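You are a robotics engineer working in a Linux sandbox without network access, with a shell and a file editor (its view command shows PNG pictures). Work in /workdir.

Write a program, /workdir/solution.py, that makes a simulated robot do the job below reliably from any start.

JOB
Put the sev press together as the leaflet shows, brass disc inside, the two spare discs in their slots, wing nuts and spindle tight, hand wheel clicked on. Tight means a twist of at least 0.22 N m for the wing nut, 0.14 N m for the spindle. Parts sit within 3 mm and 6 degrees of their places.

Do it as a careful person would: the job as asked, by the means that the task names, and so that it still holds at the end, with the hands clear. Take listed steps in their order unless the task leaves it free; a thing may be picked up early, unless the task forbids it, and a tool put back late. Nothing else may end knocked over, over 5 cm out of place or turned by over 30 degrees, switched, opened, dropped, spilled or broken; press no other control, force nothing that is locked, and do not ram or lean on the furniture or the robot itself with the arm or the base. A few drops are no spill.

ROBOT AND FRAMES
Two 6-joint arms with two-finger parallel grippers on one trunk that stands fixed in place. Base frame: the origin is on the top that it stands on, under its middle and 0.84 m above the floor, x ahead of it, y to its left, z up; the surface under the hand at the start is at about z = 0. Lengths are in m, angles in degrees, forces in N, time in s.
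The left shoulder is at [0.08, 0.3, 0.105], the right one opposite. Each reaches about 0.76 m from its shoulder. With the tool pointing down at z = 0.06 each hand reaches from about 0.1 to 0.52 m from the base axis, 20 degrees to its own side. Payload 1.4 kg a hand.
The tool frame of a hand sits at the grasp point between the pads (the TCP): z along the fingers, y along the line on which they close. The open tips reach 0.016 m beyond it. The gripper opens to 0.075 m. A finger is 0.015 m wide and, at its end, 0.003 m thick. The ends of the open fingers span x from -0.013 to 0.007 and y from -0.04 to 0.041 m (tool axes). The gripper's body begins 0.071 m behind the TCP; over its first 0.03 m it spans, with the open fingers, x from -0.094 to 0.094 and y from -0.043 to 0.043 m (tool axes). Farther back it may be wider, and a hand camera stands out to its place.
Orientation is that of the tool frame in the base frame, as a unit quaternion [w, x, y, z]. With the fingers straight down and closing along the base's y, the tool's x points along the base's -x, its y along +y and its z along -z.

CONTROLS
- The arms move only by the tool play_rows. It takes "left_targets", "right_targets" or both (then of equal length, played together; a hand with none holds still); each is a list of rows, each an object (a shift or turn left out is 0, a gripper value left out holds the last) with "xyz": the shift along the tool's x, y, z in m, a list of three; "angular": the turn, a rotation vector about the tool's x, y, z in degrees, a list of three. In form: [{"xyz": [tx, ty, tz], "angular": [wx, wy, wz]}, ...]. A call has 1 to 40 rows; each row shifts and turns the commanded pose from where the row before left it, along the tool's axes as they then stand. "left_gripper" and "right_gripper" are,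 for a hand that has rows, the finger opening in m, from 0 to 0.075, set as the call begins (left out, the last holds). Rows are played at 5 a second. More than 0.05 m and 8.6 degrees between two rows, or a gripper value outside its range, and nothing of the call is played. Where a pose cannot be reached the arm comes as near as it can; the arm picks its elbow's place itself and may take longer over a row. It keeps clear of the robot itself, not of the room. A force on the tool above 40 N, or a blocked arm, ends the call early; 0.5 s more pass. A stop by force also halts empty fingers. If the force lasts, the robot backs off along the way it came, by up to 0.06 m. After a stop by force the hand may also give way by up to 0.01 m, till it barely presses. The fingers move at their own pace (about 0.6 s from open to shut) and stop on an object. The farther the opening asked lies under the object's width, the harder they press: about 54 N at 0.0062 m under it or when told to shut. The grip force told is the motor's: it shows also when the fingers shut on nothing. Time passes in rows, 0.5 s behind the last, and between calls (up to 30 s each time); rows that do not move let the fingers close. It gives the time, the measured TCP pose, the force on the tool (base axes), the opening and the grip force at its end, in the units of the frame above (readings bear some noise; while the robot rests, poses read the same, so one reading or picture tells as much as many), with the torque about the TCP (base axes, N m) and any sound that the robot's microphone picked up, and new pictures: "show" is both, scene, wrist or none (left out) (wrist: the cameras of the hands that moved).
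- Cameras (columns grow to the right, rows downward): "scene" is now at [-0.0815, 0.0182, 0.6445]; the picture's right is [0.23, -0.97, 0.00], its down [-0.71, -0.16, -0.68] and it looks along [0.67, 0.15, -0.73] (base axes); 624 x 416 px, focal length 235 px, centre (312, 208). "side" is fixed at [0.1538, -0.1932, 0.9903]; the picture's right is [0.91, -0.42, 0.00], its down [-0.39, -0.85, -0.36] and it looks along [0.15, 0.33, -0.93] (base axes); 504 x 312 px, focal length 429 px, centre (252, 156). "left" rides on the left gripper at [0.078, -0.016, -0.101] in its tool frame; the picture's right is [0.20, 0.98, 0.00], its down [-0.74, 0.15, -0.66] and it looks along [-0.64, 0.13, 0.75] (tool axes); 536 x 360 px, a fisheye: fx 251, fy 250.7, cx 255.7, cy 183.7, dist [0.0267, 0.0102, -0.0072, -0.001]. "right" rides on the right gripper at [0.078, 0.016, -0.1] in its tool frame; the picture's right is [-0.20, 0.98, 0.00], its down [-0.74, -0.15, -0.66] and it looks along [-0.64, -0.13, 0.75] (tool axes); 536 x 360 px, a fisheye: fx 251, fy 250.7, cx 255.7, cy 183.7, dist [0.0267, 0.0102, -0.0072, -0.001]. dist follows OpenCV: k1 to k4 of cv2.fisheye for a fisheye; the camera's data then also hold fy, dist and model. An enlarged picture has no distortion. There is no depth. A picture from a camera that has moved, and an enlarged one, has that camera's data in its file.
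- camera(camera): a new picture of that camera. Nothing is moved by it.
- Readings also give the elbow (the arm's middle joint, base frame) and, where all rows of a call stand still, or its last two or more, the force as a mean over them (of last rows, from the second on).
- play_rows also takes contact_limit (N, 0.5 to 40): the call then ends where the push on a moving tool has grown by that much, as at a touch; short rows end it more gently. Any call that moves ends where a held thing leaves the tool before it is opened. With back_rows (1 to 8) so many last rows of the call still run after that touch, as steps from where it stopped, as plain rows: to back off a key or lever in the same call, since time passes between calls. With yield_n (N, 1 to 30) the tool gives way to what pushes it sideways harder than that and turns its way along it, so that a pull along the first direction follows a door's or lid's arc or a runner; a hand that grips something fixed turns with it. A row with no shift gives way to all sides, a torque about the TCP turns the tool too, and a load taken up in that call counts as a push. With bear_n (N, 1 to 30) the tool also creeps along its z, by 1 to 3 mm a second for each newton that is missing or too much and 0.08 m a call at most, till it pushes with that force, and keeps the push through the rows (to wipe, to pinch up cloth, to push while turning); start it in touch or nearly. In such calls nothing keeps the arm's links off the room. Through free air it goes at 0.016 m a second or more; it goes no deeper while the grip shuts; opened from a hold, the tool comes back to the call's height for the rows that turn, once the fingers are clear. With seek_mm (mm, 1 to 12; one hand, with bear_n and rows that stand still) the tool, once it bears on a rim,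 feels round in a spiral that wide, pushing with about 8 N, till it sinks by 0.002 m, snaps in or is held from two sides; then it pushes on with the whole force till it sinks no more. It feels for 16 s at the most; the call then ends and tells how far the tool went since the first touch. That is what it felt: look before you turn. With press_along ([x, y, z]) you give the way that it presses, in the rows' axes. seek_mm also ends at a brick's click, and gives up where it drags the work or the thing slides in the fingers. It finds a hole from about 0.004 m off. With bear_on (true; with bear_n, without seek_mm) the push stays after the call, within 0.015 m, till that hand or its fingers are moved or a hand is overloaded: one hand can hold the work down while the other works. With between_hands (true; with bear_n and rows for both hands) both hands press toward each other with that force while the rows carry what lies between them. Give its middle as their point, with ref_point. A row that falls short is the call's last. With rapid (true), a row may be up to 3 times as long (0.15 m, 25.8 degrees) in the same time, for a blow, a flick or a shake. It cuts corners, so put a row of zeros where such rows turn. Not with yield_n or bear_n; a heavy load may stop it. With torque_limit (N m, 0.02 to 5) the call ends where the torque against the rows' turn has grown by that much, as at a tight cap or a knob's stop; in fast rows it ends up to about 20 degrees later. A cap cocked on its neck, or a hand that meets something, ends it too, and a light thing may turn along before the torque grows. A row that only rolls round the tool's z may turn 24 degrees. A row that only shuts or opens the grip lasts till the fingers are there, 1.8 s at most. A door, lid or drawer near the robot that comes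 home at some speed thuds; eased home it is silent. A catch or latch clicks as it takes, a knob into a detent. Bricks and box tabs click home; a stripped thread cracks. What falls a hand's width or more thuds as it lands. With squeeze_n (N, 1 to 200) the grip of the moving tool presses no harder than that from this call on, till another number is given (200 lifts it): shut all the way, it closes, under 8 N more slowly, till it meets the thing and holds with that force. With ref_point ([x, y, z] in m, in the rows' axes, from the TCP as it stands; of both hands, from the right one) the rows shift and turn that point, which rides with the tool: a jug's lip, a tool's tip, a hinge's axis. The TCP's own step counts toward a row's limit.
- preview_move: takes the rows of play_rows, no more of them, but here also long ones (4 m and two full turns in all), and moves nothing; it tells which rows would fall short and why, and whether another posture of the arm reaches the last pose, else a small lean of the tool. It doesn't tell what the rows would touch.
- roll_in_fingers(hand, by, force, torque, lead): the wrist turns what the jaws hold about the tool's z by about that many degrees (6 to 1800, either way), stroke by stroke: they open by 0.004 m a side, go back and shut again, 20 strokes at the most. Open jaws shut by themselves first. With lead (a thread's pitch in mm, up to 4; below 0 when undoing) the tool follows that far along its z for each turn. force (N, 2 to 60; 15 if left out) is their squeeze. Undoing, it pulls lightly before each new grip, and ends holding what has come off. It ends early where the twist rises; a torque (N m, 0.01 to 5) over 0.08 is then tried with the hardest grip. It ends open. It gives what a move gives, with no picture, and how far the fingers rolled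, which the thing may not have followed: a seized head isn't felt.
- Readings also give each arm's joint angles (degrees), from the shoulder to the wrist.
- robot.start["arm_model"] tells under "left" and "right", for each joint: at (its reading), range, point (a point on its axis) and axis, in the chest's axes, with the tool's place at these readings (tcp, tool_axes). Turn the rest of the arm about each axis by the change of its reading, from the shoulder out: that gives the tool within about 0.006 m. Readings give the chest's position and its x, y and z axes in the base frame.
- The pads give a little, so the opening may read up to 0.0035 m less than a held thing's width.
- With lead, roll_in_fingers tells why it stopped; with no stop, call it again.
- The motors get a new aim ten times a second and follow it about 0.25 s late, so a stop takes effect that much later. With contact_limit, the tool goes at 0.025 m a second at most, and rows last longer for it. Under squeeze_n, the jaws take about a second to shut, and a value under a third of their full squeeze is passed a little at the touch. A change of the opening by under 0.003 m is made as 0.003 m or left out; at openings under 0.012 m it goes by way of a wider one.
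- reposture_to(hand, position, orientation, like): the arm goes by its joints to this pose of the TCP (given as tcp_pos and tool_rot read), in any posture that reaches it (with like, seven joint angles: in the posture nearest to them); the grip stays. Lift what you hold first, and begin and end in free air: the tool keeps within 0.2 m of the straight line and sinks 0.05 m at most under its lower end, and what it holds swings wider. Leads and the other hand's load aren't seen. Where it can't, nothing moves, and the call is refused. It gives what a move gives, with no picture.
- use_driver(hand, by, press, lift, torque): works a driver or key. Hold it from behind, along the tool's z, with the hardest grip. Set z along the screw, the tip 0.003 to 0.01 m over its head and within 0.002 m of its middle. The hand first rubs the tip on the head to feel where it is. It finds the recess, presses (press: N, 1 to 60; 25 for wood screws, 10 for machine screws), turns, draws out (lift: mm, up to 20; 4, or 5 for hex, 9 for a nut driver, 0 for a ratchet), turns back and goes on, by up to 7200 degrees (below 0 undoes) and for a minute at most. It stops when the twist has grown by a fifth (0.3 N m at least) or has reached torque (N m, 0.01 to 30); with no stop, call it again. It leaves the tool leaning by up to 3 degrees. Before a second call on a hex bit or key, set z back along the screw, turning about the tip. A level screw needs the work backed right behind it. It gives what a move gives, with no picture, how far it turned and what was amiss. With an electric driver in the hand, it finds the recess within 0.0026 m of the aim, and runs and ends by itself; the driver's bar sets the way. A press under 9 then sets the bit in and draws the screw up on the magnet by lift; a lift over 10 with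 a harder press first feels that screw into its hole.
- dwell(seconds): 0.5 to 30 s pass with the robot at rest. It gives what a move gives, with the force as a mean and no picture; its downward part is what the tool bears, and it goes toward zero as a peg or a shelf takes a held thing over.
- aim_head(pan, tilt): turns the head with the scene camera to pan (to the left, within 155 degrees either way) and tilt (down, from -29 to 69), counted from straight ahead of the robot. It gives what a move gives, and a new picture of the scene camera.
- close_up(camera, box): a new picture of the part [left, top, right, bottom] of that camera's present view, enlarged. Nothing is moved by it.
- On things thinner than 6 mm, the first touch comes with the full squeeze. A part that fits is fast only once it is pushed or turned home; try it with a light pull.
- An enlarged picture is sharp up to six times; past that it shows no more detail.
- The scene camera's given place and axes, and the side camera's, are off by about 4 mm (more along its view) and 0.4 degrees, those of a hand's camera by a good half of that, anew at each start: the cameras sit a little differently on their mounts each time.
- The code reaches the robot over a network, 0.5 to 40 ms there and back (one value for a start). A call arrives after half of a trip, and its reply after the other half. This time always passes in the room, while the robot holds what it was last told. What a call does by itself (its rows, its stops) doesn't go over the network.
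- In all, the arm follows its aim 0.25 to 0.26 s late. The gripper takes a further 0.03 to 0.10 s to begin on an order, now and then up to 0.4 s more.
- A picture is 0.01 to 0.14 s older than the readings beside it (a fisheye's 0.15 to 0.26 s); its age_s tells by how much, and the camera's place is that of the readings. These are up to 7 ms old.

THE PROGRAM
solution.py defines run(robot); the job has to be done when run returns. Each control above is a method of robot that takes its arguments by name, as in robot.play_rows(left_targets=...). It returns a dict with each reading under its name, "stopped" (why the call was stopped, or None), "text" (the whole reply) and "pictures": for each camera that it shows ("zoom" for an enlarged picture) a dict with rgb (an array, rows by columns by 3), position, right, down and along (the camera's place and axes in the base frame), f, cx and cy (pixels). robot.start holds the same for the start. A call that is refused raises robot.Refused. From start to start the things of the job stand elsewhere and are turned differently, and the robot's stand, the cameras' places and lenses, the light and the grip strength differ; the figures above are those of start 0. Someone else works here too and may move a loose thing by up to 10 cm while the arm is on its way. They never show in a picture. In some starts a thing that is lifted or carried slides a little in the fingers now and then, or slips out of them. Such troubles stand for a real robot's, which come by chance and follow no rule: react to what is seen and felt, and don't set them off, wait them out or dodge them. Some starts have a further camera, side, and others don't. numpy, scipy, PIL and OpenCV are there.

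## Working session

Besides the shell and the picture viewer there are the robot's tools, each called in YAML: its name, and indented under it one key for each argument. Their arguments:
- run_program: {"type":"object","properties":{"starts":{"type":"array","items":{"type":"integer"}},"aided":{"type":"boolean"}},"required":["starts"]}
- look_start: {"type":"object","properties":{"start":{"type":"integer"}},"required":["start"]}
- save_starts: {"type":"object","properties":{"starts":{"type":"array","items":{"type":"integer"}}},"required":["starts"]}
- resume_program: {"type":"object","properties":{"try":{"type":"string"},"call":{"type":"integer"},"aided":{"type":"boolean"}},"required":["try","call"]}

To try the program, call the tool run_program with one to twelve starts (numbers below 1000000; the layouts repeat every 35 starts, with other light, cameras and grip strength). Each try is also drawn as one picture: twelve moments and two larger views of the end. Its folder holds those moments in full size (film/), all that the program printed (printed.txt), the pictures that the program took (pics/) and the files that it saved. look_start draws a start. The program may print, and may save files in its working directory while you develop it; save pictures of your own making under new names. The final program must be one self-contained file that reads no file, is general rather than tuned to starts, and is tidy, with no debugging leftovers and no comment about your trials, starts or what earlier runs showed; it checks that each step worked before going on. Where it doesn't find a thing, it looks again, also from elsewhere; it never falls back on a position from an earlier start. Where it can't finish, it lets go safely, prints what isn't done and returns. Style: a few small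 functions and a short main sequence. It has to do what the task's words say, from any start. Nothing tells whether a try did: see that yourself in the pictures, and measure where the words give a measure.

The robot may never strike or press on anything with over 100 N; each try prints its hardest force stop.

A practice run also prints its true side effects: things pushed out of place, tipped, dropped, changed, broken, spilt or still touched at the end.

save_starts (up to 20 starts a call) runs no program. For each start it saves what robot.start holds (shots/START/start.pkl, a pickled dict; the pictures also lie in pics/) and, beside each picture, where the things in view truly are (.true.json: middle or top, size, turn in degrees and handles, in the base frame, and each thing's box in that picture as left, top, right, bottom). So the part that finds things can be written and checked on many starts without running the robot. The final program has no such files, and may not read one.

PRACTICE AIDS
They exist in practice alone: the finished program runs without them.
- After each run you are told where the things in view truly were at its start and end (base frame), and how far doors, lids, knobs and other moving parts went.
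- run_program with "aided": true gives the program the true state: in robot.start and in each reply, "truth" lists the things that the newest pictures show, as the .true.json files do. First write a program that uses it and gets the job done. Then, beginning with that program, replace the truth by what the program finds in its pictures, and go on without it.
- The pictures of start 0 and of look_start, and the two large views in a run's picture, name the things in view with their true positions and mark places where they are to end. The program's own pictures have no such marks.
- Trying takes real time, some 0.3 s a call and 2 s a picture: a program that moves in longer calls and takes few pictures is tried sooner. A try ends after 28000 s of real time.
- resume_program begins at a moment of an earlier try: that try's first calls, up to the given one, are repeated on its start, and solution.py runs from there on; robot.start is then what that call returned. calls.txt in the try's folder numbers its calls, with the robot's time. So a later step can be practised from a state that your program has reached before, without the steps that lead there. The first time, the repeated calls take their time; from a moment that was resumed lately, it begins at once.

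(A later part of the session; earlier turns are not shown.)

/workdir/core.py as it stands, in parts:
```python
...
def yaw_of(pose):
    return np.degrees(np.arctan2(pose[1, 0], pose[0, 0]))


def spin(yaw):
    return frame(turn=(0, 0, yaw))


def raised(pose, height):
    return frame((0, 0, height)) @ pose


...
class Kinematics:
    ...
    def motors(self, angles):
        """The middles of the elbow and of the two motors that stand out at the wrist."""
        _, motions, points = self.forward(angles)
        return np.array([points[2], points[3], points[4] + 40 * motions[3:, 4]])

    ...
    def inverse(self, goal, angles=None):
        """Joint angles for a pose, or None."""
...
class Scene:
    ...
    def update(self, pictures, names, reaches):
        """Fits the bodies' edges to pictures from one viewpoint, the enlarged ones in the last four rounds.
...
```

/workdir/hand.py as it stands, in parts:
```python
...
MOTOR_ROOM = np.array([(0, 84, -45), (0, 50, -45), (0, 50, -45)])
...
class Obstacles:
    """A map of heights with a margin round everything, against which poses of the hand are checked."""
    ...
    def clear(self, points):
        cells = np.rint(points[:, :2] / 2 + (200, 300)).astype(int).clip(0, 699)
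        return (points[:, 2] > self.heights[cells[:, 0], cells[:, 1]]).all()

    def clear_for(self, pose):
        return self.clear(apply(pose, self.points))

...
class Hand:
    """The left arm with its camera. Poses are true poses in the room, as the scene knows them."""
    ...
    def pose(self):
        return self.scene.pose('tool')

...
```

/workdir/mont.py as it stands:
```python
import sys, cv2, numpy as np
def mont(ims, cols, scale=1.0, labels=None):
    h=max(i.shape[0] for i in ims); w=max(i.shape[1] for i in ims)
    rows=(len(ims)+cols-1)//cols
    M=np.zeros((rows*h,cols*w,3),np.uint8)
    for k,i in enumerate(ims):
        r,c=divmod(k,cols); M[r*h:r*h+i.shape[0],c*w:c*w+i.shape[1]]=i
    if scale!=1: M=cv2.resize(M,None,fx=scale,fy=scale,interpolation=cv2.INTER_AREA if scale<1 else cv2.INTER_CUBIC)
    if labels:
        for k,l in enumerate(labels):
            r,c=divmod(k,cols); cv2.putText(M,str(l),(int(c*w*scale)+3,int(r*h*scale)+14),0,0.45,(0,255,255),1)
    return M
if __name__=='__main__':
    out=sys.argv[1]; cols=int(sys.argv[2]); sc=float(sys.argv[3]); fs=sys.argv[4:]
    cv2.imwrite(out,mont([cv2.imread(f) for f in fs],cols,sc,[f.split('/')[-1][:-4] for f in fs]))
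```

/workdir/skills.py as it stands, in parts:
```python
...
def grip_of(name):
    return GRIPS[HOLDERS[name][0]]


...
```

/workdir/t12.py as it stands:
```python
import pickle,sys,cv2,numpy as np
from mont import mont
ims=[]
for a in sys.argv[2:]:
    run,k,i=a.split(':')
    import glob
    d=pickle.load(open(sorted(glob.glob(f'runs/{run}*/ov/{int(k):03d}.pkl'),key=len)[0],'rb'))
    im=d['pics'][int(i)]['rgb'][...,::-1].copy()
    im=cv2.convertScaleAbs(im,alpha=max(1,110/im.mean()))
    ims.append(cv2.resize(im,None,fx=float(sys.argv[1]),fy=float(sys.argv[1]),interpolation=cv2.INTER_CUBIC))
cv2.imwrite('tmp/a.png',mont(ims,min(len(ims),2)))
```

View /workdir/runs/028_start7/film.png

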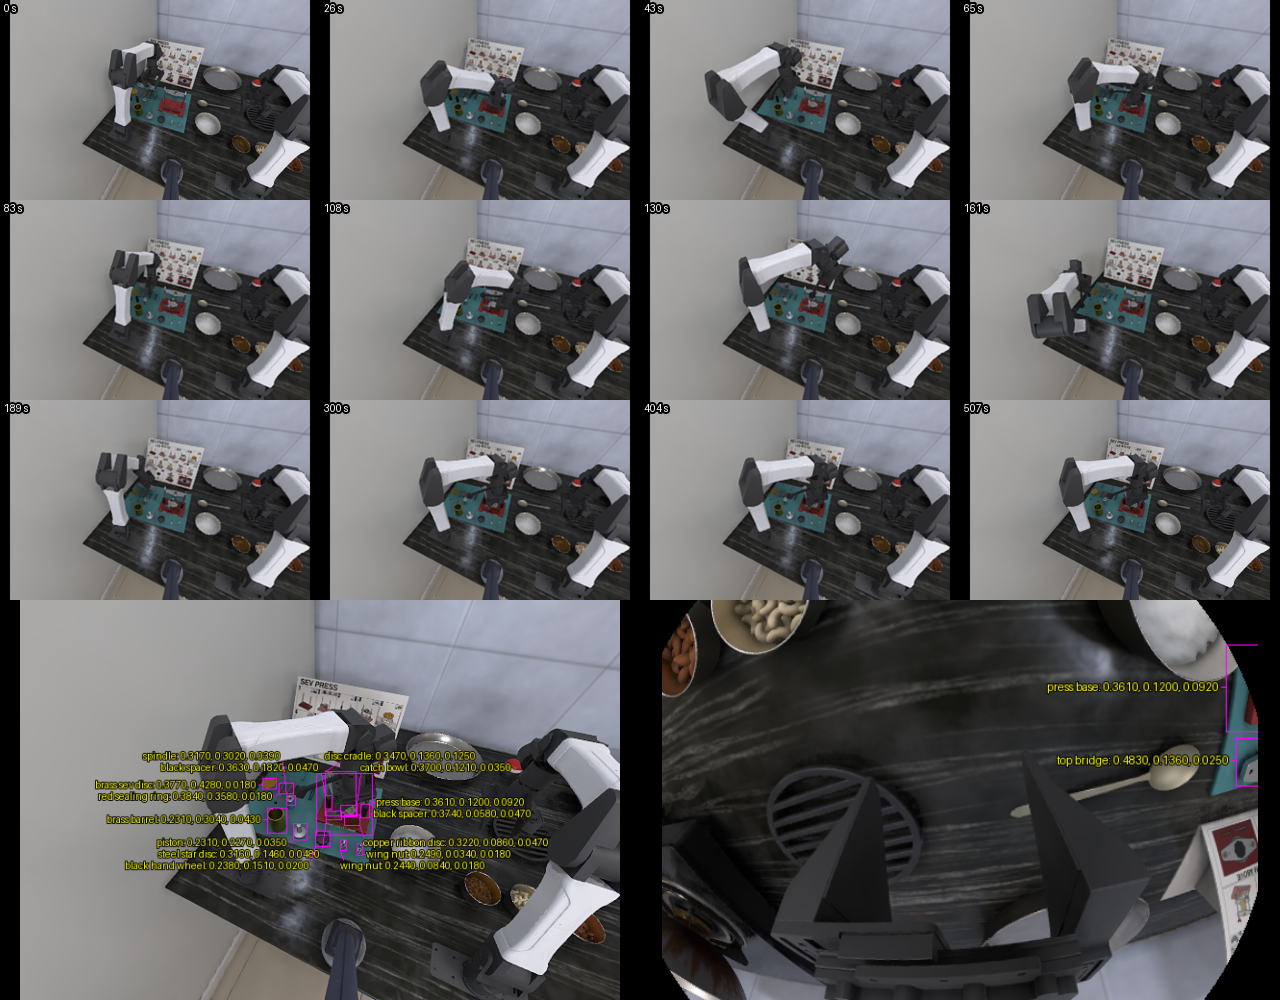

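```bash
cd /workdir && python3 t12.py 1.3 028_start7:44:0 028_start7:44:1 028_start7:45:0 028_start7:63:0; for s in 6 8 11 13 15 10 16; do echo == $s; grep -E "look .* (bring|pick) .*inhand" runs/028_start$s/trace.txt | sed -E 's/.*(bring|pick) ([a-z ]+) fit ([0-9.]+).*inhand (.*)/\1 \2 \3 \4/' | paste - - | cut -c1-170; done
```

```text
== 6
pick bowl 0.88 [-0.6 -0.2 -0.3 -0.3 0.7 1.7]	bring bowl 0.88 [-0.6 -0.3 -0.4 -0.1 0.8 1.7]
pick star disc 0.81 [-0.5 -0.2 -1.6 0.5 -0.1 0.7]	bring star disc 0.94 [-0.3 -0.1 -1.9 0.0 0.1 0.0]
pick ribbon disc 0.79 [-0.7 -0.2 -1.5 0.6 -0.5 0.9]	bring ribbon disc 0.84 [-0.6 -0.1 -1.8 0.0 -0.3 0.3]
pick first spacer 0.83 [-0.3 0.0 -0.0 -0.4 0.6 0.5]	bring first spacer 0.78 [-0.3 -0.1 -0.0 -0.5 0.6 0.6]
pick second spacer 0.81 [0.0 -0.1 0.0 -0.2 1.0 0.4]	bring second spacer 0.85 [-0.3 -0.1 0.3 -0.2 1.0 0.5]
pick cradle 0.79 [-0.5 -0.7 0.7 -0.8 0.7 -1.2]	bring cradle 0.76 [-0.7 -0.6 0.9 -1.1 0.8 -1.5]
pick brass disc 0.95 [-0.6 -0.0 -0.1 0.2 0.9 -0.1]	bring brass disc 0.90 [0.1 -0.1 5.6 -0.3 2.1 0.3]
pick ring 0.91 [-0.8 0.6 -0.2 0.2 -0.3 -1.3]	bring ring 0.87 [-0.8 0.6 -0.3 0.2 -0.4 -1.2]
pick barrel 0.74 [-0.5 0.1 0.0 -0.3 -0.3 -0.0]	bring barrel 0.82 [-0.5 0.1 -0.0 -0.4 -0.3 -0.6]
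pick piston 0.79 [-0.8 0.1 -0.0 0.2 0.1 0.1]	bring piston 0.83 [-0.8 0.1 -0.1 0.3 0.1 0.1]
pick bridge 0.85 [-1.0 0.0 -1.5 -0.3 -0.0 0.3]	bring bridge 0.78 [-0.6 0.0 -0.3 -1.7 -0.5 -2.3]
pick first nut 0.68 [0.4 0.1 -0.4 0.2 0.4 -0.7]	bring first nut 0.76 [0.7 -0.0 -0.9 0.8 1.0 -0.2]
pick second nut 0.71 [-0.4 0.0 -1.0 0.0 0.1 -0.2]	bring second nut 0.79 [-0.2 0.0 -1.3 0.3 0.3 -0.0]
pick spindle 0.70 [-0.7 -0.1 -0.6 0.4 1.6 0.1]	bring spindle 0.71 [-0.8 -0.0 -0.5 0.3 1.8 0.2]
pick wheel 0.52 [0.6 0.1 -1.0 0.1 -0.5 -0.3]	bring wheel 0.56 [1.0 0.2 -1.4 0.1 -0.2 -0.3]
== 8
pick bowl 0.88 [-0.7 -0.2 0.3 -0.8 1.8 0.9]	bring bowl 0.92 [-0.7 -0.3 0.2 -0.5 1.9 0.9]
pick star disc 0.89 [0.7 0.1 -0.3 -0.1 0.5 -0.6]	bring star disc 0.93 [0.8 -0.0 -0.5 0.2 0.9 -0.2]
pick ribbon disc 0.86 [-0.2 -0.2 -1.0 0.4 -0.4 0.6]	bring ribbon disc 0.85 [-0.2 -0.3 -1.1 0.4 -0.2 0.8]
pick first spacer 0.77 [-1.1 -0.2 -0.7 0.2 0.2 -0.2]	bring first spacer 0.78 [-1.1 -0.1 -0.7 0.3 0.3 -0.1]
pick second spacer 0.85 [0.5 -0.2 -0.3 0.1 0.8 0.1]	bring second spacer 0.85 [0.3 -0.2 -0.0 0.3 0.8 -0.0]
pick cradle 0.79 [-1.0 -0.7 -0.1 -0.6 0.3 -1.6]	bring cradle 0.76 [-1.2 -0.8 0.0 -0.9 0.4 -1.8]
pick brass disc 0.96 [-1.8 -0.0 -0.7 0.2 0.6 -0.1]	bring brass disc 0.96 [-1.8 -0.0 -0.7 0.2 0.6 -0.1]
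pick ring 0.91 [-1.1 0.7 -1.7 0.0 0.4 -1.8]	bring ring 0.90 [-1.1 0.7 -1.6 0.1 0.4 -1.8]
pick barrel 0.79 [0.4 0.1 -0.6 0.1 -0.3 0.2]	bring barrel 0.85 [0.5 0.1 -0.8 0.3 -0.3 0.2]
pick piston 0.80 [-0.3 0.1 -0.2 0.2 -0.0 0.1]	bring piston 0.85 [-0.3 0.1 -0.1 0.2 0.1 0.0]
pick bridge 0.83 [-1.2 -0.1 -1.1 -0.7 0.1 0.1]	bring bridge 0.81 [-1.3 -0.1 -1.0 -0.5 -0.1 0.2]
pick first nut 0.74 [-1.1 0.0 -1.2 0.5 -0.2 0.8]	bring first nut 0.79 [-1.0 -0.1 -1.5 0.5 0.5 0.5]
pick second nut 0.77 [-1.1 -0.1 -1.9 -0.2 0.0 0.1]	bring second nut 0.77 [-0.8 -0.1 -2.3 -0.2 0.4 0.4]
pick spindle 0.70 [-0.6 0.0 -0.9 -0.3 1.1 -0.2]	bring spindle 0.71 [-0.6 0.0 -1.0 -0.3 1.3 -0.3]
pick wheel 0.65 [-1.2 0.1 -0.8 0.3 0.1 -0.4]	bring wheel 0.53 [-1.3 0.1 -0.8 0.3 0.2 -0.4]
== 11
pick bowl 0.88 [-0.2 -0.1 0.8 -0.2 1.6 1.5]	bring bowl 0.91 [-0.2 -0.2 0.5 -0.2 1.6 1.5]
pick star disc 0.83 [-0.3 0.2 -0.9 -0.7 -0.1 -0.6]	bring star disc 0.90 [-0.3 -0.1 -1.1 0.0 0.1 -0.0]
pick ribbon disc 0.79 [-0.3 -0.2 -0.1 0.5 -0.3 0.7]	bring ribbon disc 0.87 [-0.2 -0.1 -0.3 0.1 -0.1 0.1]
pick first spacer 0.81 [-1.0 -0.1 -0.5 0.2 0.7 0.1]	bring first spacer 0.73 [-1.1 -0.1 -0.5 0.1 0.8 0.2]
pick second spacer 0.83 [-0.8 -0.1 -0.6 -0.2 0.5 0.8]	bring second spacer 0.89 [-0.9 -0.1 -0.4 -0.2 0.4 0.8]
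pick cradle 0.81 [-0.0 -0.6 0.3 0.1 0.4 0.0]	bring cradle 0.76 [-0.0 -0.7 0.2 0.1 0.6 -0.1]
pick brass disc 0.93 [-1.5 -0.1 -0.3 -0.0 0.7 -0.1]	bring brass disc 0.85 [-1.5 -0.1 -0.3 0.1 0.8 -0.2]
pick ring 0.62 [-0.8 0.7 -2.0 0.3 3.1 -1.8]	bring ring 0.90 [-1.5 0.8 -2.1 0.4 0.0 -2.2]
pick barrel 0.78 [0.3 0.1 -0.0 0.3 0.1 0.4]	bring barrel 0.84 [0.4 0.0 -0.1 0.4 0.1 0.6]
pick piston 0.76 [1.0 0.1 0.1 -0.2 0.1 -0.2]	bring piston 0.82 [1.1 0.1 0.1 -0.2 0.2 -0.3]
pick bridge 0.83 [0.6 0.0 -0.8 -0.2 0.2 -0.4]	bring bridge 0.80 [0.8 -0.0 -1.1 -0.1 0.2 -0.4]
pick first nut 0.67 [-0.2 -0.1 -0.9 0.6 -0.2 0.0]	bring first nut 0.78 [-0.1 -0.1 -1.0 0.5 0.4 0.1]
pick second nut 0.74 [-1.0 -0.1 -2.1 0.2 0.0 -0.3]	bring second nut 0.80 [-0.9 -0.1 -2.2 0.2 0.4 0.0]
pick spindle 0.64 [-0.1 0.0 0.5 -0.1 1.5 0.1]	bring spindle 0.72 [-0.1 -0.0 0.6 -0.0 1.4 0.1]
pick wheel 0.57 [-0.2 0.1 0.2 0.1 -0.3 0.0]	bring wheel 0.47 [-0.0 0.2 -0.0 0.2 -0.1 0.2]
== 13
pick bowl 0.85 [-0.7 -0.1 0.2 0.1 1.4 0.7]	bring bowl 0.93 [-0.2 -0.1 0.3 0.2 3.2 0.8]
pick star disc 0.87 [0.5 0.2 -0.9 -0.0 0.2 -0.3]	bring star disc 0.94 [0.6 0.0 -1.1 0.2 0.2 0.0]
pick ribbon disc 0.80 [-0.8 -0.3 -1.5 0.8 0.1 1.1]	bring ribbon disc 0.90 [-0.7 -0.0 -1.8 0.1 0.3 0.2]
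pick first spacer 0.84 [-1.0 -0.0 -1.1 -0.3 0.5 0.8]	bring first spacer 0.77 [-1.0 -0.2 -1.2 -0.5 0.5 1.0]
pick second spacer 0.83 [-1.2 -0.1 0.7 -0.5 -0.0 1.0]	bring second spacer 0.83 [-1.4 -0.1 0.8 -0.6 0.2 1.0]
pick cradle 0.84 [-0.4 -0.6 0.0 -0.4 -0.0 -0.2]	bring cradle 0.79 [-0.5 -0.6 0.1 -0.5 -0.1 -0.4]
pick brass disc 0.96 [0.2 -0.0 -0.2 0.0 0.5 -0.0]	bring brass disc 0.94 [0.2 -0.0 -0.1 0.0 0.5 -0.1]
pick ring 0.93 [-1.2 0.8 -1.7 0.2 0.5 -1.5]	bring ring 0.92 [-1.2 0.8 -1.6 0.4 0.5 -1.5]
pick barrel 0.78 [-0.1 0.1 0.1 0.0 -0.0 0.3]	bring barrel 0.85 [-0.1 0.1 0.0 0.1 -0.1 0.2]
pick piston 0.79 [-0.2 0.1 -0.3 0.3 0.3 0.2]	bring piston 0.86 [-0.1 0.1 -0.4 0.3 0.3 0.1]
pick bridge 0.85 [-0.1 0.1 -0.9 -0.6 -0.3 -0.2]	bring bridge 0.82 [0.2 0.0 -1.4 -0.5 -0.1 -0.2]
pick first nut 0.72 [-0.0 0.1 -0.5 -0.2 -0.0 -1.3]	bring first nut 0.73 [0.2 0.1 -0.8 -0.1 0.7 -1.2]
pick second nut 0.76 [-0.5 0.0 -1.2 0.5 -0.1 -0.3]	bring second nut 0.79 [-0.2 -0.1 -1.6 0.8 0.7 -0.2]
pick spindle 0.72 [-0.9 0.0 -0.7 0.2 1.4 0.3]	bring spindle 0.75 [-0.8 -0.0 -0.8 0.2 1.4 0.3]
pick wheel 0.72 [0.7 0.2 -0.0 -0.3 -0.0 0.1]	bring wheel 0.52 [0.7 0.1 -0.0 -0.3 0.1 0.1]
== 15
pick bowl 0.87 [-0.2 -0.2 0.2 -0.1 0.7 2.0]	bring bowl 0.92 [-0.1 -0.3 0.1 -0.1 0.8 1.9]
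pick star disc 0.83 [0.0 -0.2 -1.8 0.7 -0.9 0.9]	bring star disc 0.82 [0.2 -0.2 -2.0 0.6 -0.9 0.9]
pick ribbon disc 0.81 [1.5 -0.2 0.9 0.9 -0.7 0.8]	bring ribbon disc 0.86 [1.6 -0.2 0.6 0.4 -0.6 0.5]
pick first spacer 0.82 [-0.7 -0.0 -1.8 -0.2 0.9 0.2]	bring first spacer 0.79 [-0.7 -0.2 -1.7 -0.3 1.0 0.3]
pick second spacer 0.84 [-2.0 -0.2 -1.0 -0.1 0.3 0.5]	bring second spacer 0.81 [-2.4 -0.2 -0.7 -0.1 0.7 0.6]
pick cradle 0.85 [0.3 -0.5 -0.2 0.4 0.6 0.6]	bring cradle 0.80 [0.4 -0.6 -0.4 0.5 0.7 0.6]
pick brass disc 0.96 [-2.6 -0.0 -1.1 0.3 0.7 0.1]	bring brass disc 0.93 [-2.5 -0.0 -1.2 0.3 0.7 0.1]
pick ring 0.91 [-1.0 0.7 -1.7 0.2 0.2 -2.0]	bring ring 0.90 [-0.9 0.8 -2.0 1.8 1.1 -2.2]
pick barrel 0.81 [-0.5 0.1 0.1 0.1 0.0 0.0]	bring barrel 0.85 [-0.5 0.1 0.0 0.4 -0.0 0.4]
pick piston 0.80 [0.1 0.1 0.1 0.5 0.1 0.5]	bring piston 0.84 [0.1 0.1 -0.0 0.6 0.3 0.6]
pick bridge 0.84 [0.1 0.0 -1.6 -0.3 -0.7 -0.2]	bring bridge 0.83 [0.3 -0.0 -1.9 -0.2 -0.5 -0.2]
pick first nut 0.74 [-0.6 -0.1 -0.3 0.1 0.2 0.1]	bring first nut 0.79 [-0.4 -0.1 -0.7 0.1 0.7 0.1]
pick second nut 0.79 [-0.4 -0.0 -2.1 0.5 0.1 -0.7]	bring second nut 0.80 [0.0 -0.0 -2.6 0.7 1.2 -0.5]
pick spindle 0.67 [-1.1 -0.0 -1.3 0.4 1.3 0.4]	bring spindle 0.70 [-1.1 -0.0 -1.4 0.4 1.1 0.3]
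pick wheel 0.63 [-0.3 0.1 -0.5 -0.1 0.1 0.1]	bring wheel 0.53 [-0.3 0.1 -0.6 -0.1 0.3 0.1]
== 10
pick bowl 0.87 [-1.3 -0.2 -0.8 -0.1 0.8 0.5]	bring bowl 0.93 [-1.2 -0.3 -0.9 0.1 0.9 0.6]
pick star disc 0.84 [-0.2 -0.1 -0.5 0.5 -0.3 0.6]	bring star disc 0.94 [-0.0 -0.0 -0.7 0.3 -0.0 0.2]
pick ribbon disc 0.73 [0.7 -0.1 -0.8 1.1 0.1 0.4]	bring ribbon disc 0.65 [0.8 -0.3 -0.9 1.6 0.4 1.0]
pick first spacer 0.67 [-3.2 0.2 4.0 0.1 -1.2 0.2]	bring first spacer 0.80 [-0.3 -0.1 0.4 -0.1 0.4 0.2]
pick second spacer 0.85 [-0.0 -0.0 -0.0 -0.3 1.1 0.5]	bring second spacer 0.80 [-0.2 -0.1 0.2 -0.3 1.1 0.5]
pick cradle 0.85 [-0.2 -0.5 -0.0 -0.4 -0.1 -0.2]	bring cradle 0.82 [-0.2 -0.6 -0.1 -0.5 -0.2 -0.2]
== 16
pick bowl 0.84 [-1.2 -0.1 0.3 -0.8 2.6 0.3]	bring bowl 0.91 [-1.2 -0.3 0.2 -0.6 2.7 0.3]
pick star disc 0.83 [-1.1 -0.0 -0.8 -0.0 -0.5 0.2]	bring star disc 0.89 [-0.9 -0.0 -1.1 0.1 -0.4 0.1]
pick ribbon disc 0.84 [-1.5 -0.1 -0.5 0.1 -0.5 0.4]	bring ribbon disc 0.93 [-1.4 -0.0 -0.7 0.1 -0.5 0.0]
pick first spacer 0.83 [-1.0 -0.1 -1.0 -0.3 -0.0 0.6]	bring first spacer 0.73 [-1.1 -0.1 -0.9 -0.4 0.2 0.6]
pick second spacer 0.81 [-1.0 -0.2 0.0 0.5 1.0 0.1]	bring second spacer 0.80 [-1.3 -0.2 0.3 0.5 0.9 0.0]
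pick cradle 0.81 [-0.9 -0.6 0.9 -1.2 0.1 -1.4]	bring cradle 0.78 [-1.1 -0.6 1.2 -1.6 0.3 -1.6]
pick brass disc 0.95 [-1.6 0.0 -0.4 -0.1 0.1 0.0]	bring brass disc 0.95 [-1.6 -0.0 -0.4 -0.1 0.1 -0.0]
```

View /workdir/tmp/a.png

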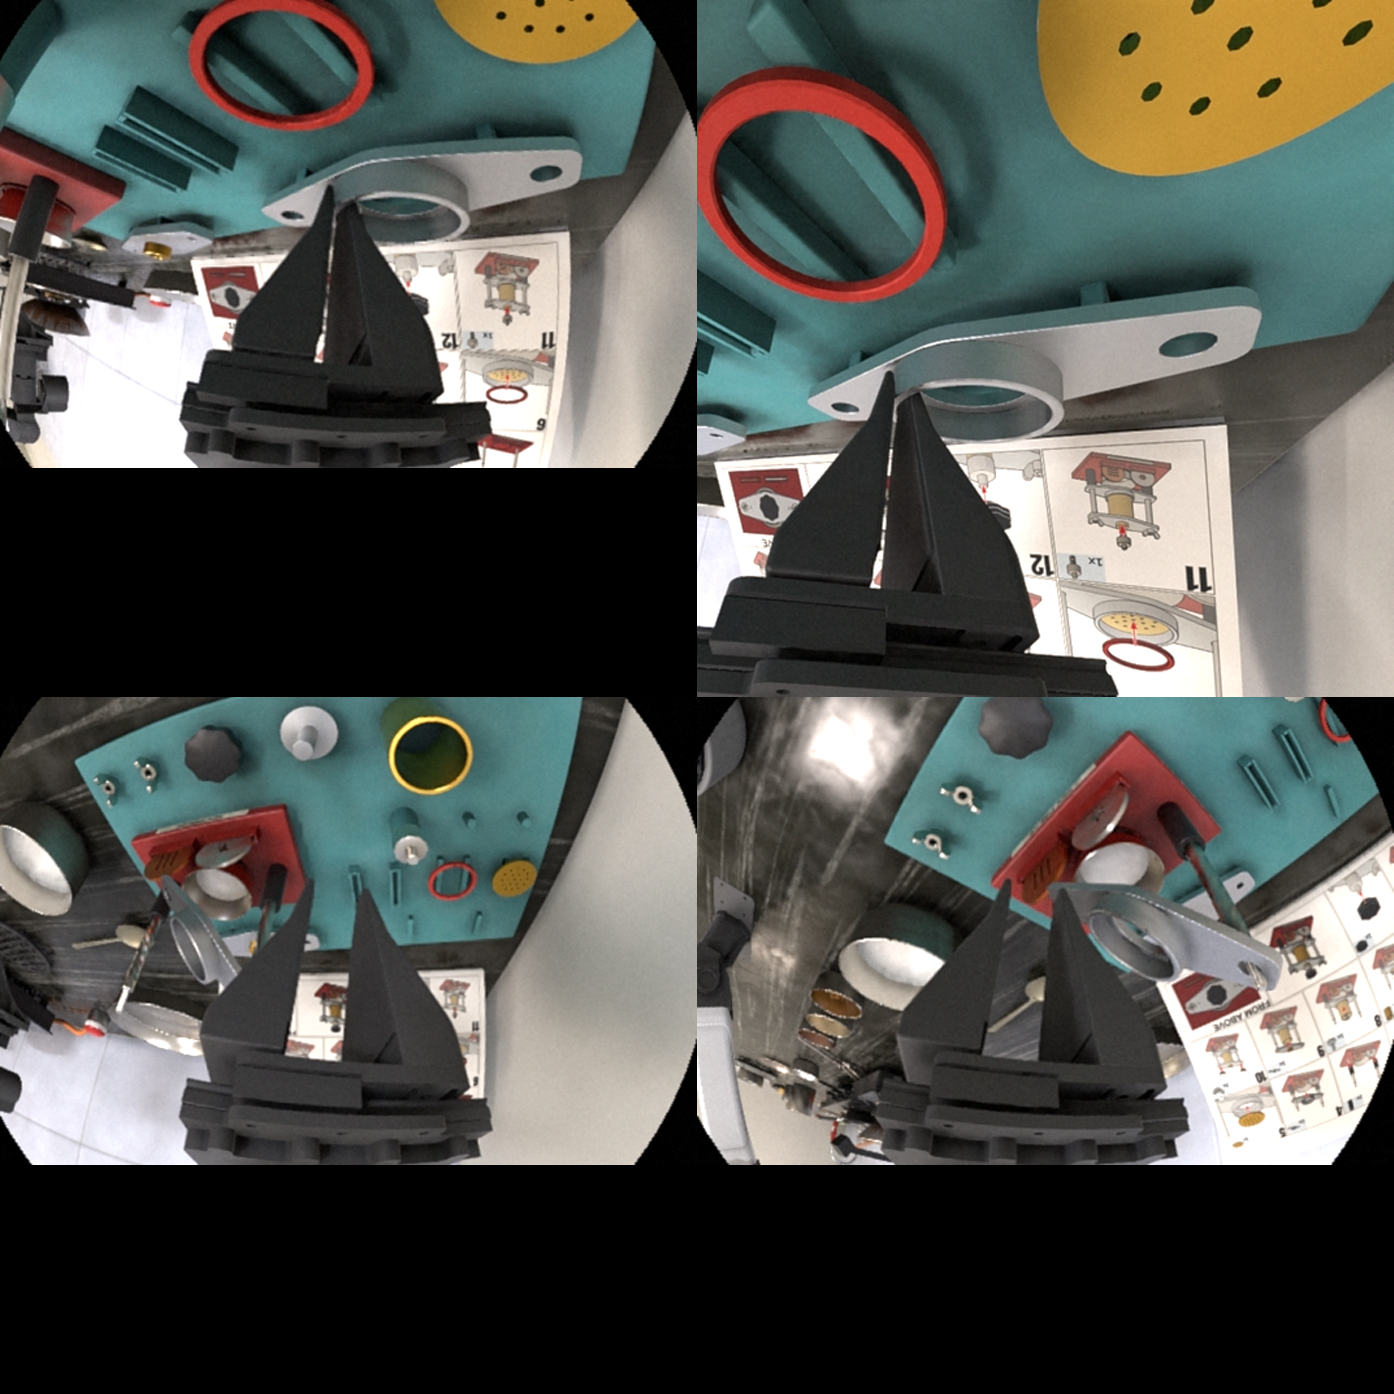

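```bash
cd /workdir && sed -n '/===== brass/,/DONE/p' runs/028_start6/trace.txt | cut -c1-190 | grep -v "approach n"; sed -n '/===== bridge/,/DONE/p' runs/028_start6/trace.txt | cut -c1-190 | grep -v "approach n"; L=$(grep -E "look .* (pick|bring) brass disc .*inhand" runs/028_start6/trace.txt | awk '{print $2}' | xargs); echo $L; set -- $L; python3 t12.py 1.3 028_start6:$1:1 028_start6:$2:1 028_start16:53:0 028_start16:53:1
```

```text
===== brass disc 248 real 325
#249 t228 travel n8 tool [-100.4 137.3 179.3 29.6 166.8 -3.4] miss [-0.5 -2.8 -0.5] w20.0/0 F[0.8 0.1 -0.7] Tz0.0   
   look 48 view_from brass disc fit 0.80 base 0.55 at [37.7 304.6 15.9 -0.0 -0.2 -0.1] 
#251 t232 travel n13 tool [35.2 301.1 73.3 -95.5 113.8 31.1] miss [-1.5 1.3 0.9] w67.4/0 F[-0.8 -1.2 -0.1] Tz0.04   
   look 49 pick brass disc fit 0.70 base 0.00 at [37.6 303.9 15.9 -0.2 0.0 169.9] 
#254 t233 pick n3 tool [38.3 302.0 41.8 -95.3 113.3 32.5] miss [1.6 3.0 2.5] w67.4/0 F[-0.1 0.3 0.3] Tz0.02   
   look 50 pick brass disc fit 0.77 base 0.00 at [37.6 304.0 15.8 -0.2 0.1 169.9] 
#264 t241 pick n0 tool [37.7 298.4 26.6 -95.2 113.6 32.0] miss  w49.9/17 F[1.6 0.5 -0.6] Tz0.0   
   look 51 pick brass disc fit 0.95 base 0.00 at [38.7 303.5 15.3 -0.3 1.4 169.9] inhand [-0.6 -0.0 -0.1 0.2 0.9 -0.1]
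#267 t243 pick n4 brass disc [37.3 303.3 56.5 0.9 1.3 169.8] miss [-1.2 -0.3 -3.8] w49.9/16 F[0.0 -0.2 -0.7] Tz0.01   
#268 t251 travel n24 brass disc [0.6 -0.3 117.1 17.8 -1.0 0.2] miss [0.4 -0.2 2.1] w49.9/16 F[1.4 -0.4 -0.7] Tz0.01   
   look 52 bring brass disc fit 0.90 base 0.71 at [0.1 -0.7 111.5 19.5 -1.3 0.4] inhand [0.1 -0.1 5.6 -0.3 2.1 0.3]
#274 t254 dip n2 brass disc [0.7 -0.1 102.2 18.1 -0.0 0.1] miss [0.7 -0.2 -0.8] w49.9/16 F[0.9 0.1 -0.3] Tz-0.02   
   look 53 dip brass disc fit 0.94 base 0.74 at [0.8 -0.0 102.5 18.3 -0.1 -0.0] inhand [0.3 -0.1 5.3 -0.3 2.2 0.2]
#281 t257 dip n1 brass disc [0.3 -0.6 95.4 18.2 -0.1 0.0] miss [0.5 1.8 0.1] w49.9/16 F[0.6 0.8 0.2] Tz-0.05   
#282 t258 release n1 brass disc [0.3 0.3 95.3 18.2 -0.1 0.1] miss [0.0 0.9 -0.1] w49.9/16 F[1.0 -0.6 -0.1] Tz0.01   
#283 t259 release n0 tool [0.7 3.3 112.7 115.7 116.1 -21.7] miss  w58.9/0 F[0.9 0.2 -0.4] Tz-0.01   
#284 t261 check_seat n4 tool [1.0 3.8 137.9 115.5 115.9 -21.6] miss [0.4 0.5 0.2] w58.9/0 F[0.1 -0.5 -0.8] Tz-0.04   
   look 54 check_seat brass disc fit 0.96 base 0.70 at [0.4 0.1 77.6 0.0 -0.3 -0.1] 
DONE brass disc #286 t261 [0.4 0.1 77.6 0.0 -0.3 -0.1] 0.96
===== bridge 402 real 501
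#403 t359 travel n8 tool [-97.2 139.4 179.6 30.0 167.2 -3.2] miss [2.3 -0.8 -0.3] w19.1/0 F[0.3 -0.7 -0.4] Tz0.01   
   look 76 view_from bridge fit 0.65 base 0.57 at [115.4 4.5 15.9 0.0 -0.3 -0.1] 
#405 t366 travel n17 tool [111.7 10.0 88.1 80.4 133.5 -18.5] miss [-1.4 1.7 0.8] w42.1/0 F[-0.3 0.8 0.0] Tz0.04   
   look 77 pick bridge fit 0.83 base 0.73 at [115.1 4.9 15.9 0.0 -0.3 -0.1] 
#408 t367 pick n3 tool [112.6 7.6 54.7 80.2 133.3 -19.0] miss [-0.4 -0.9 0.3] w42.1/0 F[-0.2 0.7 0.0] Tz0.0   
   look 78 pick bridge fit 0.83 base 0.60 at [115.1 5.0 15.9 0.0 -0.3 -0.0] 
#415 t373 pick n0 tool [112.7 8.4 41.0 80.1 133.5 -19.2] miss  w25.3/26 F[0.0 0.0 0.9] Tz0.02   
   look 79 pick bridge fit 0.85 base 0.72 at [114.7 4.5 16.0 0.3 -0.4 0.2] inhand [-1.0 0.0 -1.5 -0.3 -0.0 0.3]
#418 t375 pick n4 bridge [110.7 6.4 51.6 0.5 1.0 0.1] miss [-3.3 1.7 -9.3] w25.3/26 F[-1.2 0.4 -2.9] Tz0.03   
#419 t377 travel n9 bridge [-0.2 -0.2 190.6 -0.2 -0.2 -0.0] miss [-0.3 -0.2 2.6] w25.3/26 F[1.0 0.2 -0.5] Tz-0.02   
   look 80 bring bridge fit 0.78 base 0.73 at [0.6 0.5 189.1 -0.3 -0.6 3.1] inhand [-0.6 0.0 -0.3 -1.7 -0.5 -2.3]
#425 t380 insert n1 bridge [-0.1 0.1 184.8 0.1 -0.0 -0.0] miss [-0.1 0.1 0.3] w25.3/26 F[-0.6 -0.6 -2.6] Tz0.03   
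   look 81 insert bridge fit 0.79 base 0.72 at [-0.1 0.1 185.0 0.2 -0.1 -0.1] inhand [-0.6 -0.0 -0.3 -1.7 -0.4 -2.3]
#432 t385 press_in n6 bridge [0.5 -0.5 165.9 -0.2 0.2 -0.1] miss [0.8 -0.5 0.0] w25.3/26 F[0.7 -1.0 -0.2] Tz0.0   
#433 t386 insert n2 bridge [1.1 -1.4 155.1 -0.4 -0.5 -0.2] miss [0.9 -1.2 3.1] w25.3/26 F[0.6 -0.4 -0.3] Tz0.0   
#434 t387 release n1 bridge [0.8 -1.9 155.2 -0.5 -0.6 -0.2] miss [-0.3 -0.5 0.1] w25.3/26 F[-0.6 0.0 -1.0] Tz0.0   
#435 t388 release n0 tool [0.7 1.5 182.6 83.5 130.8 -20.6] miss  w33.4/0 F[0.9 -0.1 0.6] Tz-0.01   
#436 t390 check_seat n4 tool [2.7 0.8 212.0 83.1 129.2 -20.1] miss [2.2 -0.7 4.4] w33.4/0 F[-0.9 -0.5 0.2] Tz0.01   
   look 82 check_seat bridge fit 0.75 base 0.65 at [0.6 -1.2 154.7 -0.1 -0.4 -0.2] 
DONE bridge #438 t390 [0.6 -1.2 154.7 -0.1 -0.4 -0.2] 0.75
51 52
```

View /workdir/tmp/a.png

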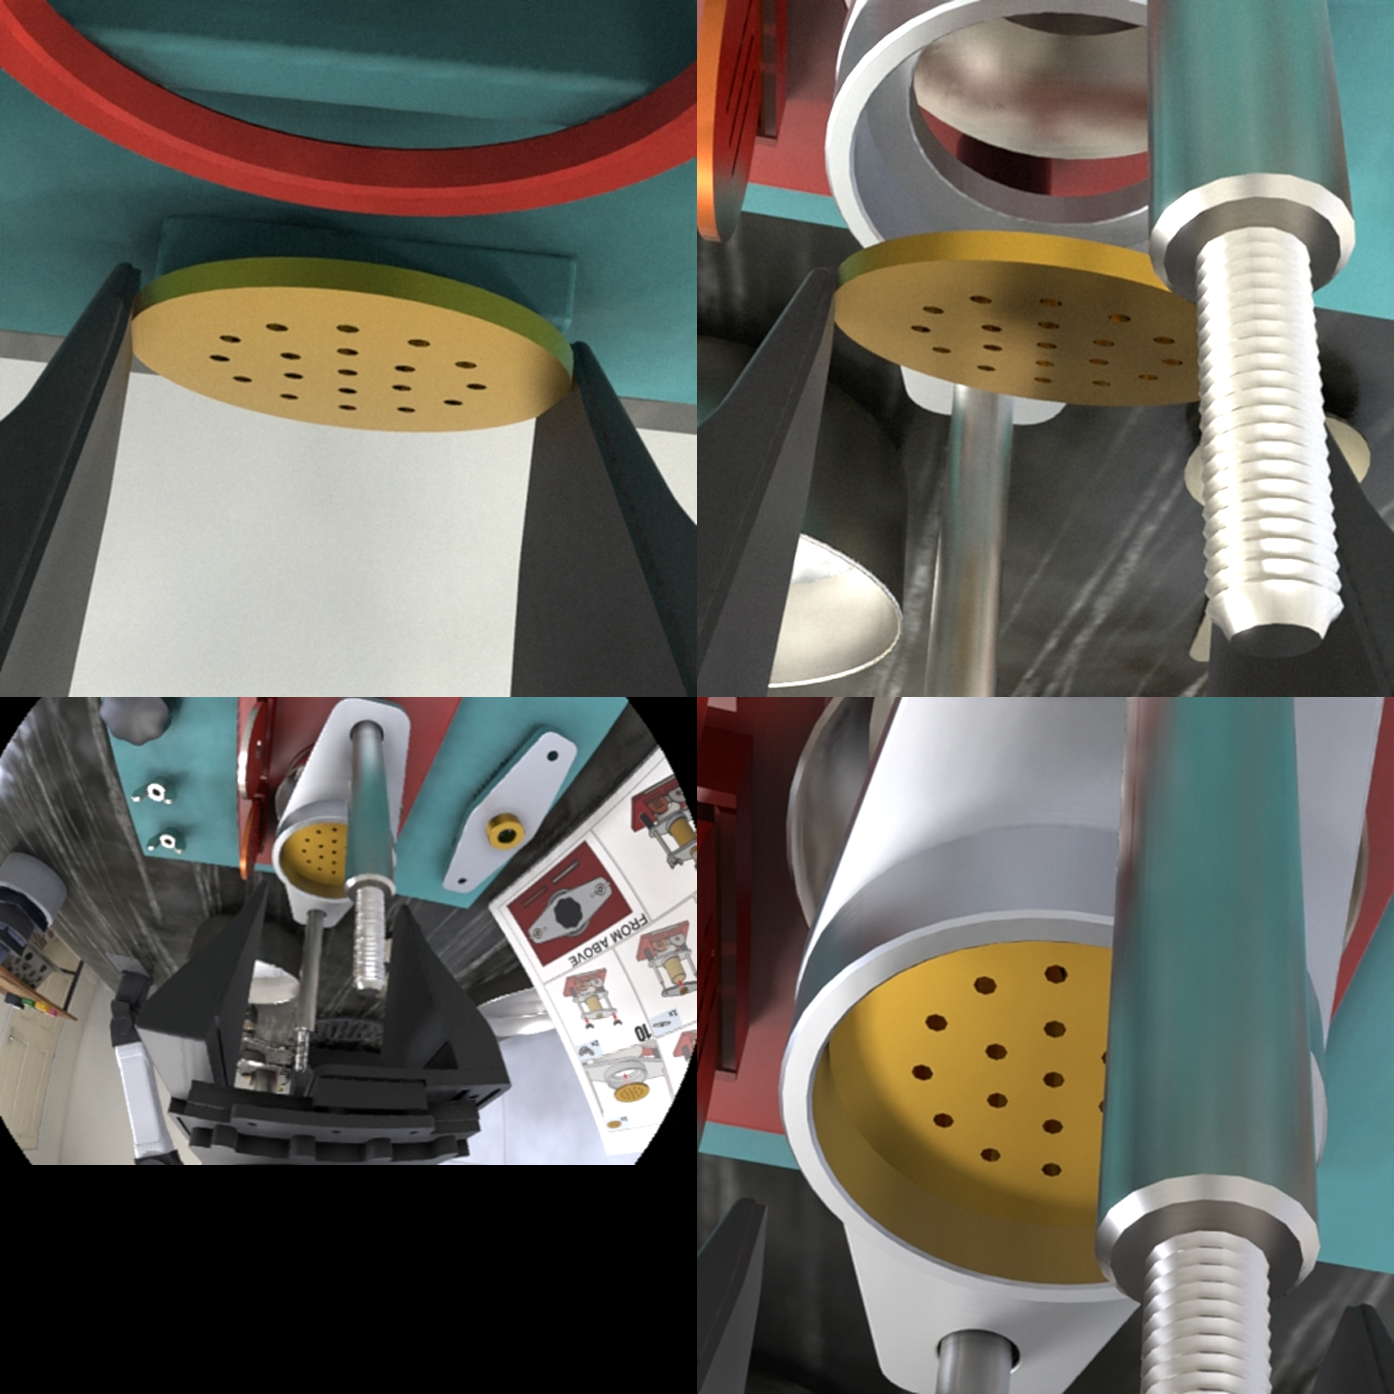

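```bash
cd /workdir
cat > t36.py <<'E'
import dbg,pickle,sys
from dbg import *
def load(run,name):
    n,_,st=pickle.load(open(f'runs/{run}/ck_{name}.pkl','rb')); h=Hand.__new__(Hand); vars(h).update(pickle.loads(st)); return h
def why(O,poses):
    out=''
    for T in poses:
        if not O.clear_for(T): out+='c'; continue
        q=O.kinematics.inverse(T)
        if q is None: out+='i'; continue
        lo,hi=O.kinematics.range.T+O.offsets
        if ((q<lo)|(q>hi)).any(): out+=str(np.flatnonzero((q<lo)|(q>hi))[0]+1); continue
        m=O.kinematics.motors(q)+MOTOR_ROOM
        bad=[k for k in range(3) if not O.clear(m[k:k+1])]
        out+='EVW'[bad[0]] if bad else '.'
    return out
if __name__=='__main__':
  for run in ('028_start10','028_start16','028_start15'):
    h=load(run,'brass disc'); S=h.scene; name='brass disc'; g=grip_of(name); print(run,'wall',S.wall,S.offsets)
    for m in (9,2,0):
        O=Obstacles(S,67,m,[name])
        print(m,*[f"{yaw_of(S.pose(name)@spin(t)@g.axes):.0f}:"+why(O,[raised(S.pose(name)@spin(t)@g.tool,z) for z in (0,20,45)]) for t in range(0,220,10)])
E
python3 t36.py
```

```text
028_start10 wall 553.6238317679257 [-0.05  0.4   0.29  3.05  0.75 -5.79]
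9 -96:ccc -86:ccc -76:ccc -66:ccc -56:ccc -46:ccc -36:ccc -26:ccc -16:ccc -6:ccc 4:cWW 14:ccc 24:ccc 34:ccc 44:ccc 54:cc. 64:c.. 74:c.. 84:c.. 94:c.. 104:c.. 114:c..
2 -96:ccc -86:ccc -76:ccc -66:ccc -56:ccc -46:ccc -36:ccc -26:ccc -16:ccc -6:cWW 4:cWW 14:c.. 24:ccc 34:ccc 44:cc. 54:cc. 64:c.. 74:c.. 84:c.. 94:c.. 104:c.. 114:c..
0 -96:ccc -86:ccc -76:ccc -66:ccc -56:ccc -46:ccc -36:ccc -26:ccc -16:ccc -6:cWW 4:cWW 14:c.. 24:ccc 34:ccc 44:cc. 54:cc. 64:c.. 74:c.. 84:c.. 94:c.. 104:c.. 114:c..
028_start16 wall 550.3053556099304 [0.42 0.28 0.27 3.65 0.83 1.88]
9 -89:ccc -79:ccc -69:ccc -59:ccc -49:ccc -39:ccc -29:ccc -19:ccc -9:ccc 1:ccc 11:ccc 21:ccc 31:ccc 41:ccc 51:ccc 61:ccc 71:c.. 81:... 91:... 101:... 111:ccc 121:ccc
2 -89:ccc -79:ccc -69:ccc -59:ccc -49:ccc -39:ccc -29:ccc -19:ccc -9:ccc 1:ccc 11:ccc 21:ccc 31:ccc 41:ccc 51:ccc 61:ccc 71:c.. 81:... 91:... 101:... 111:c.. 121:ccc
0 -89:ccc -79:ccc -69:ccc -59:ccc -49:ccc -39:ccc -29:ccc -19:ccc -9:ccc 1:ccc 11:ccc 21:ccc 31:ccc 41:ccc 51:ccc 61:ccc 71:c.. 81:... 91:... 101:... 111:c.. 121:ccc
028_start15 wall 546.7821395237053 [-0.56  0.22  0.54  3.19 -0.49  0.37]
9 -90:ccc -80:ccc -70:ccc -60:ccc -50:ccc -40:ccc -30:ccc -20:ccc -10:ccc 0:ccc 10:ccc 20:ccc 30:ccc 40:ccc 50:ccc 60:ccc 70:ccc 80:... 90:... 100:... 110:ccc 120:ccc
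2 -90:ccc -80:ccc -70:ccc -60:ccc -50:ccc -40:ccc -30:ccc -20:ccc -10:ccc 0:ccc 10:ccc 20:ccc 30:ccc 40:ccc 50:ccc 60:ccc 70:ccc 80:... 90:... 100:... 110:ccc 120:ccc
0 -90:ccc -80:ccc -70:ccc -60:ccc -50:ccc -40:ccc -30:ccc -20:ccc -10:ccc 0:ccc 10:ccc 20:ccc 30:ccc 40:ccc 50:ccc 60:ccc 70:ccc 80:... 90:... 100:... 110:ccc 120:ccc
```

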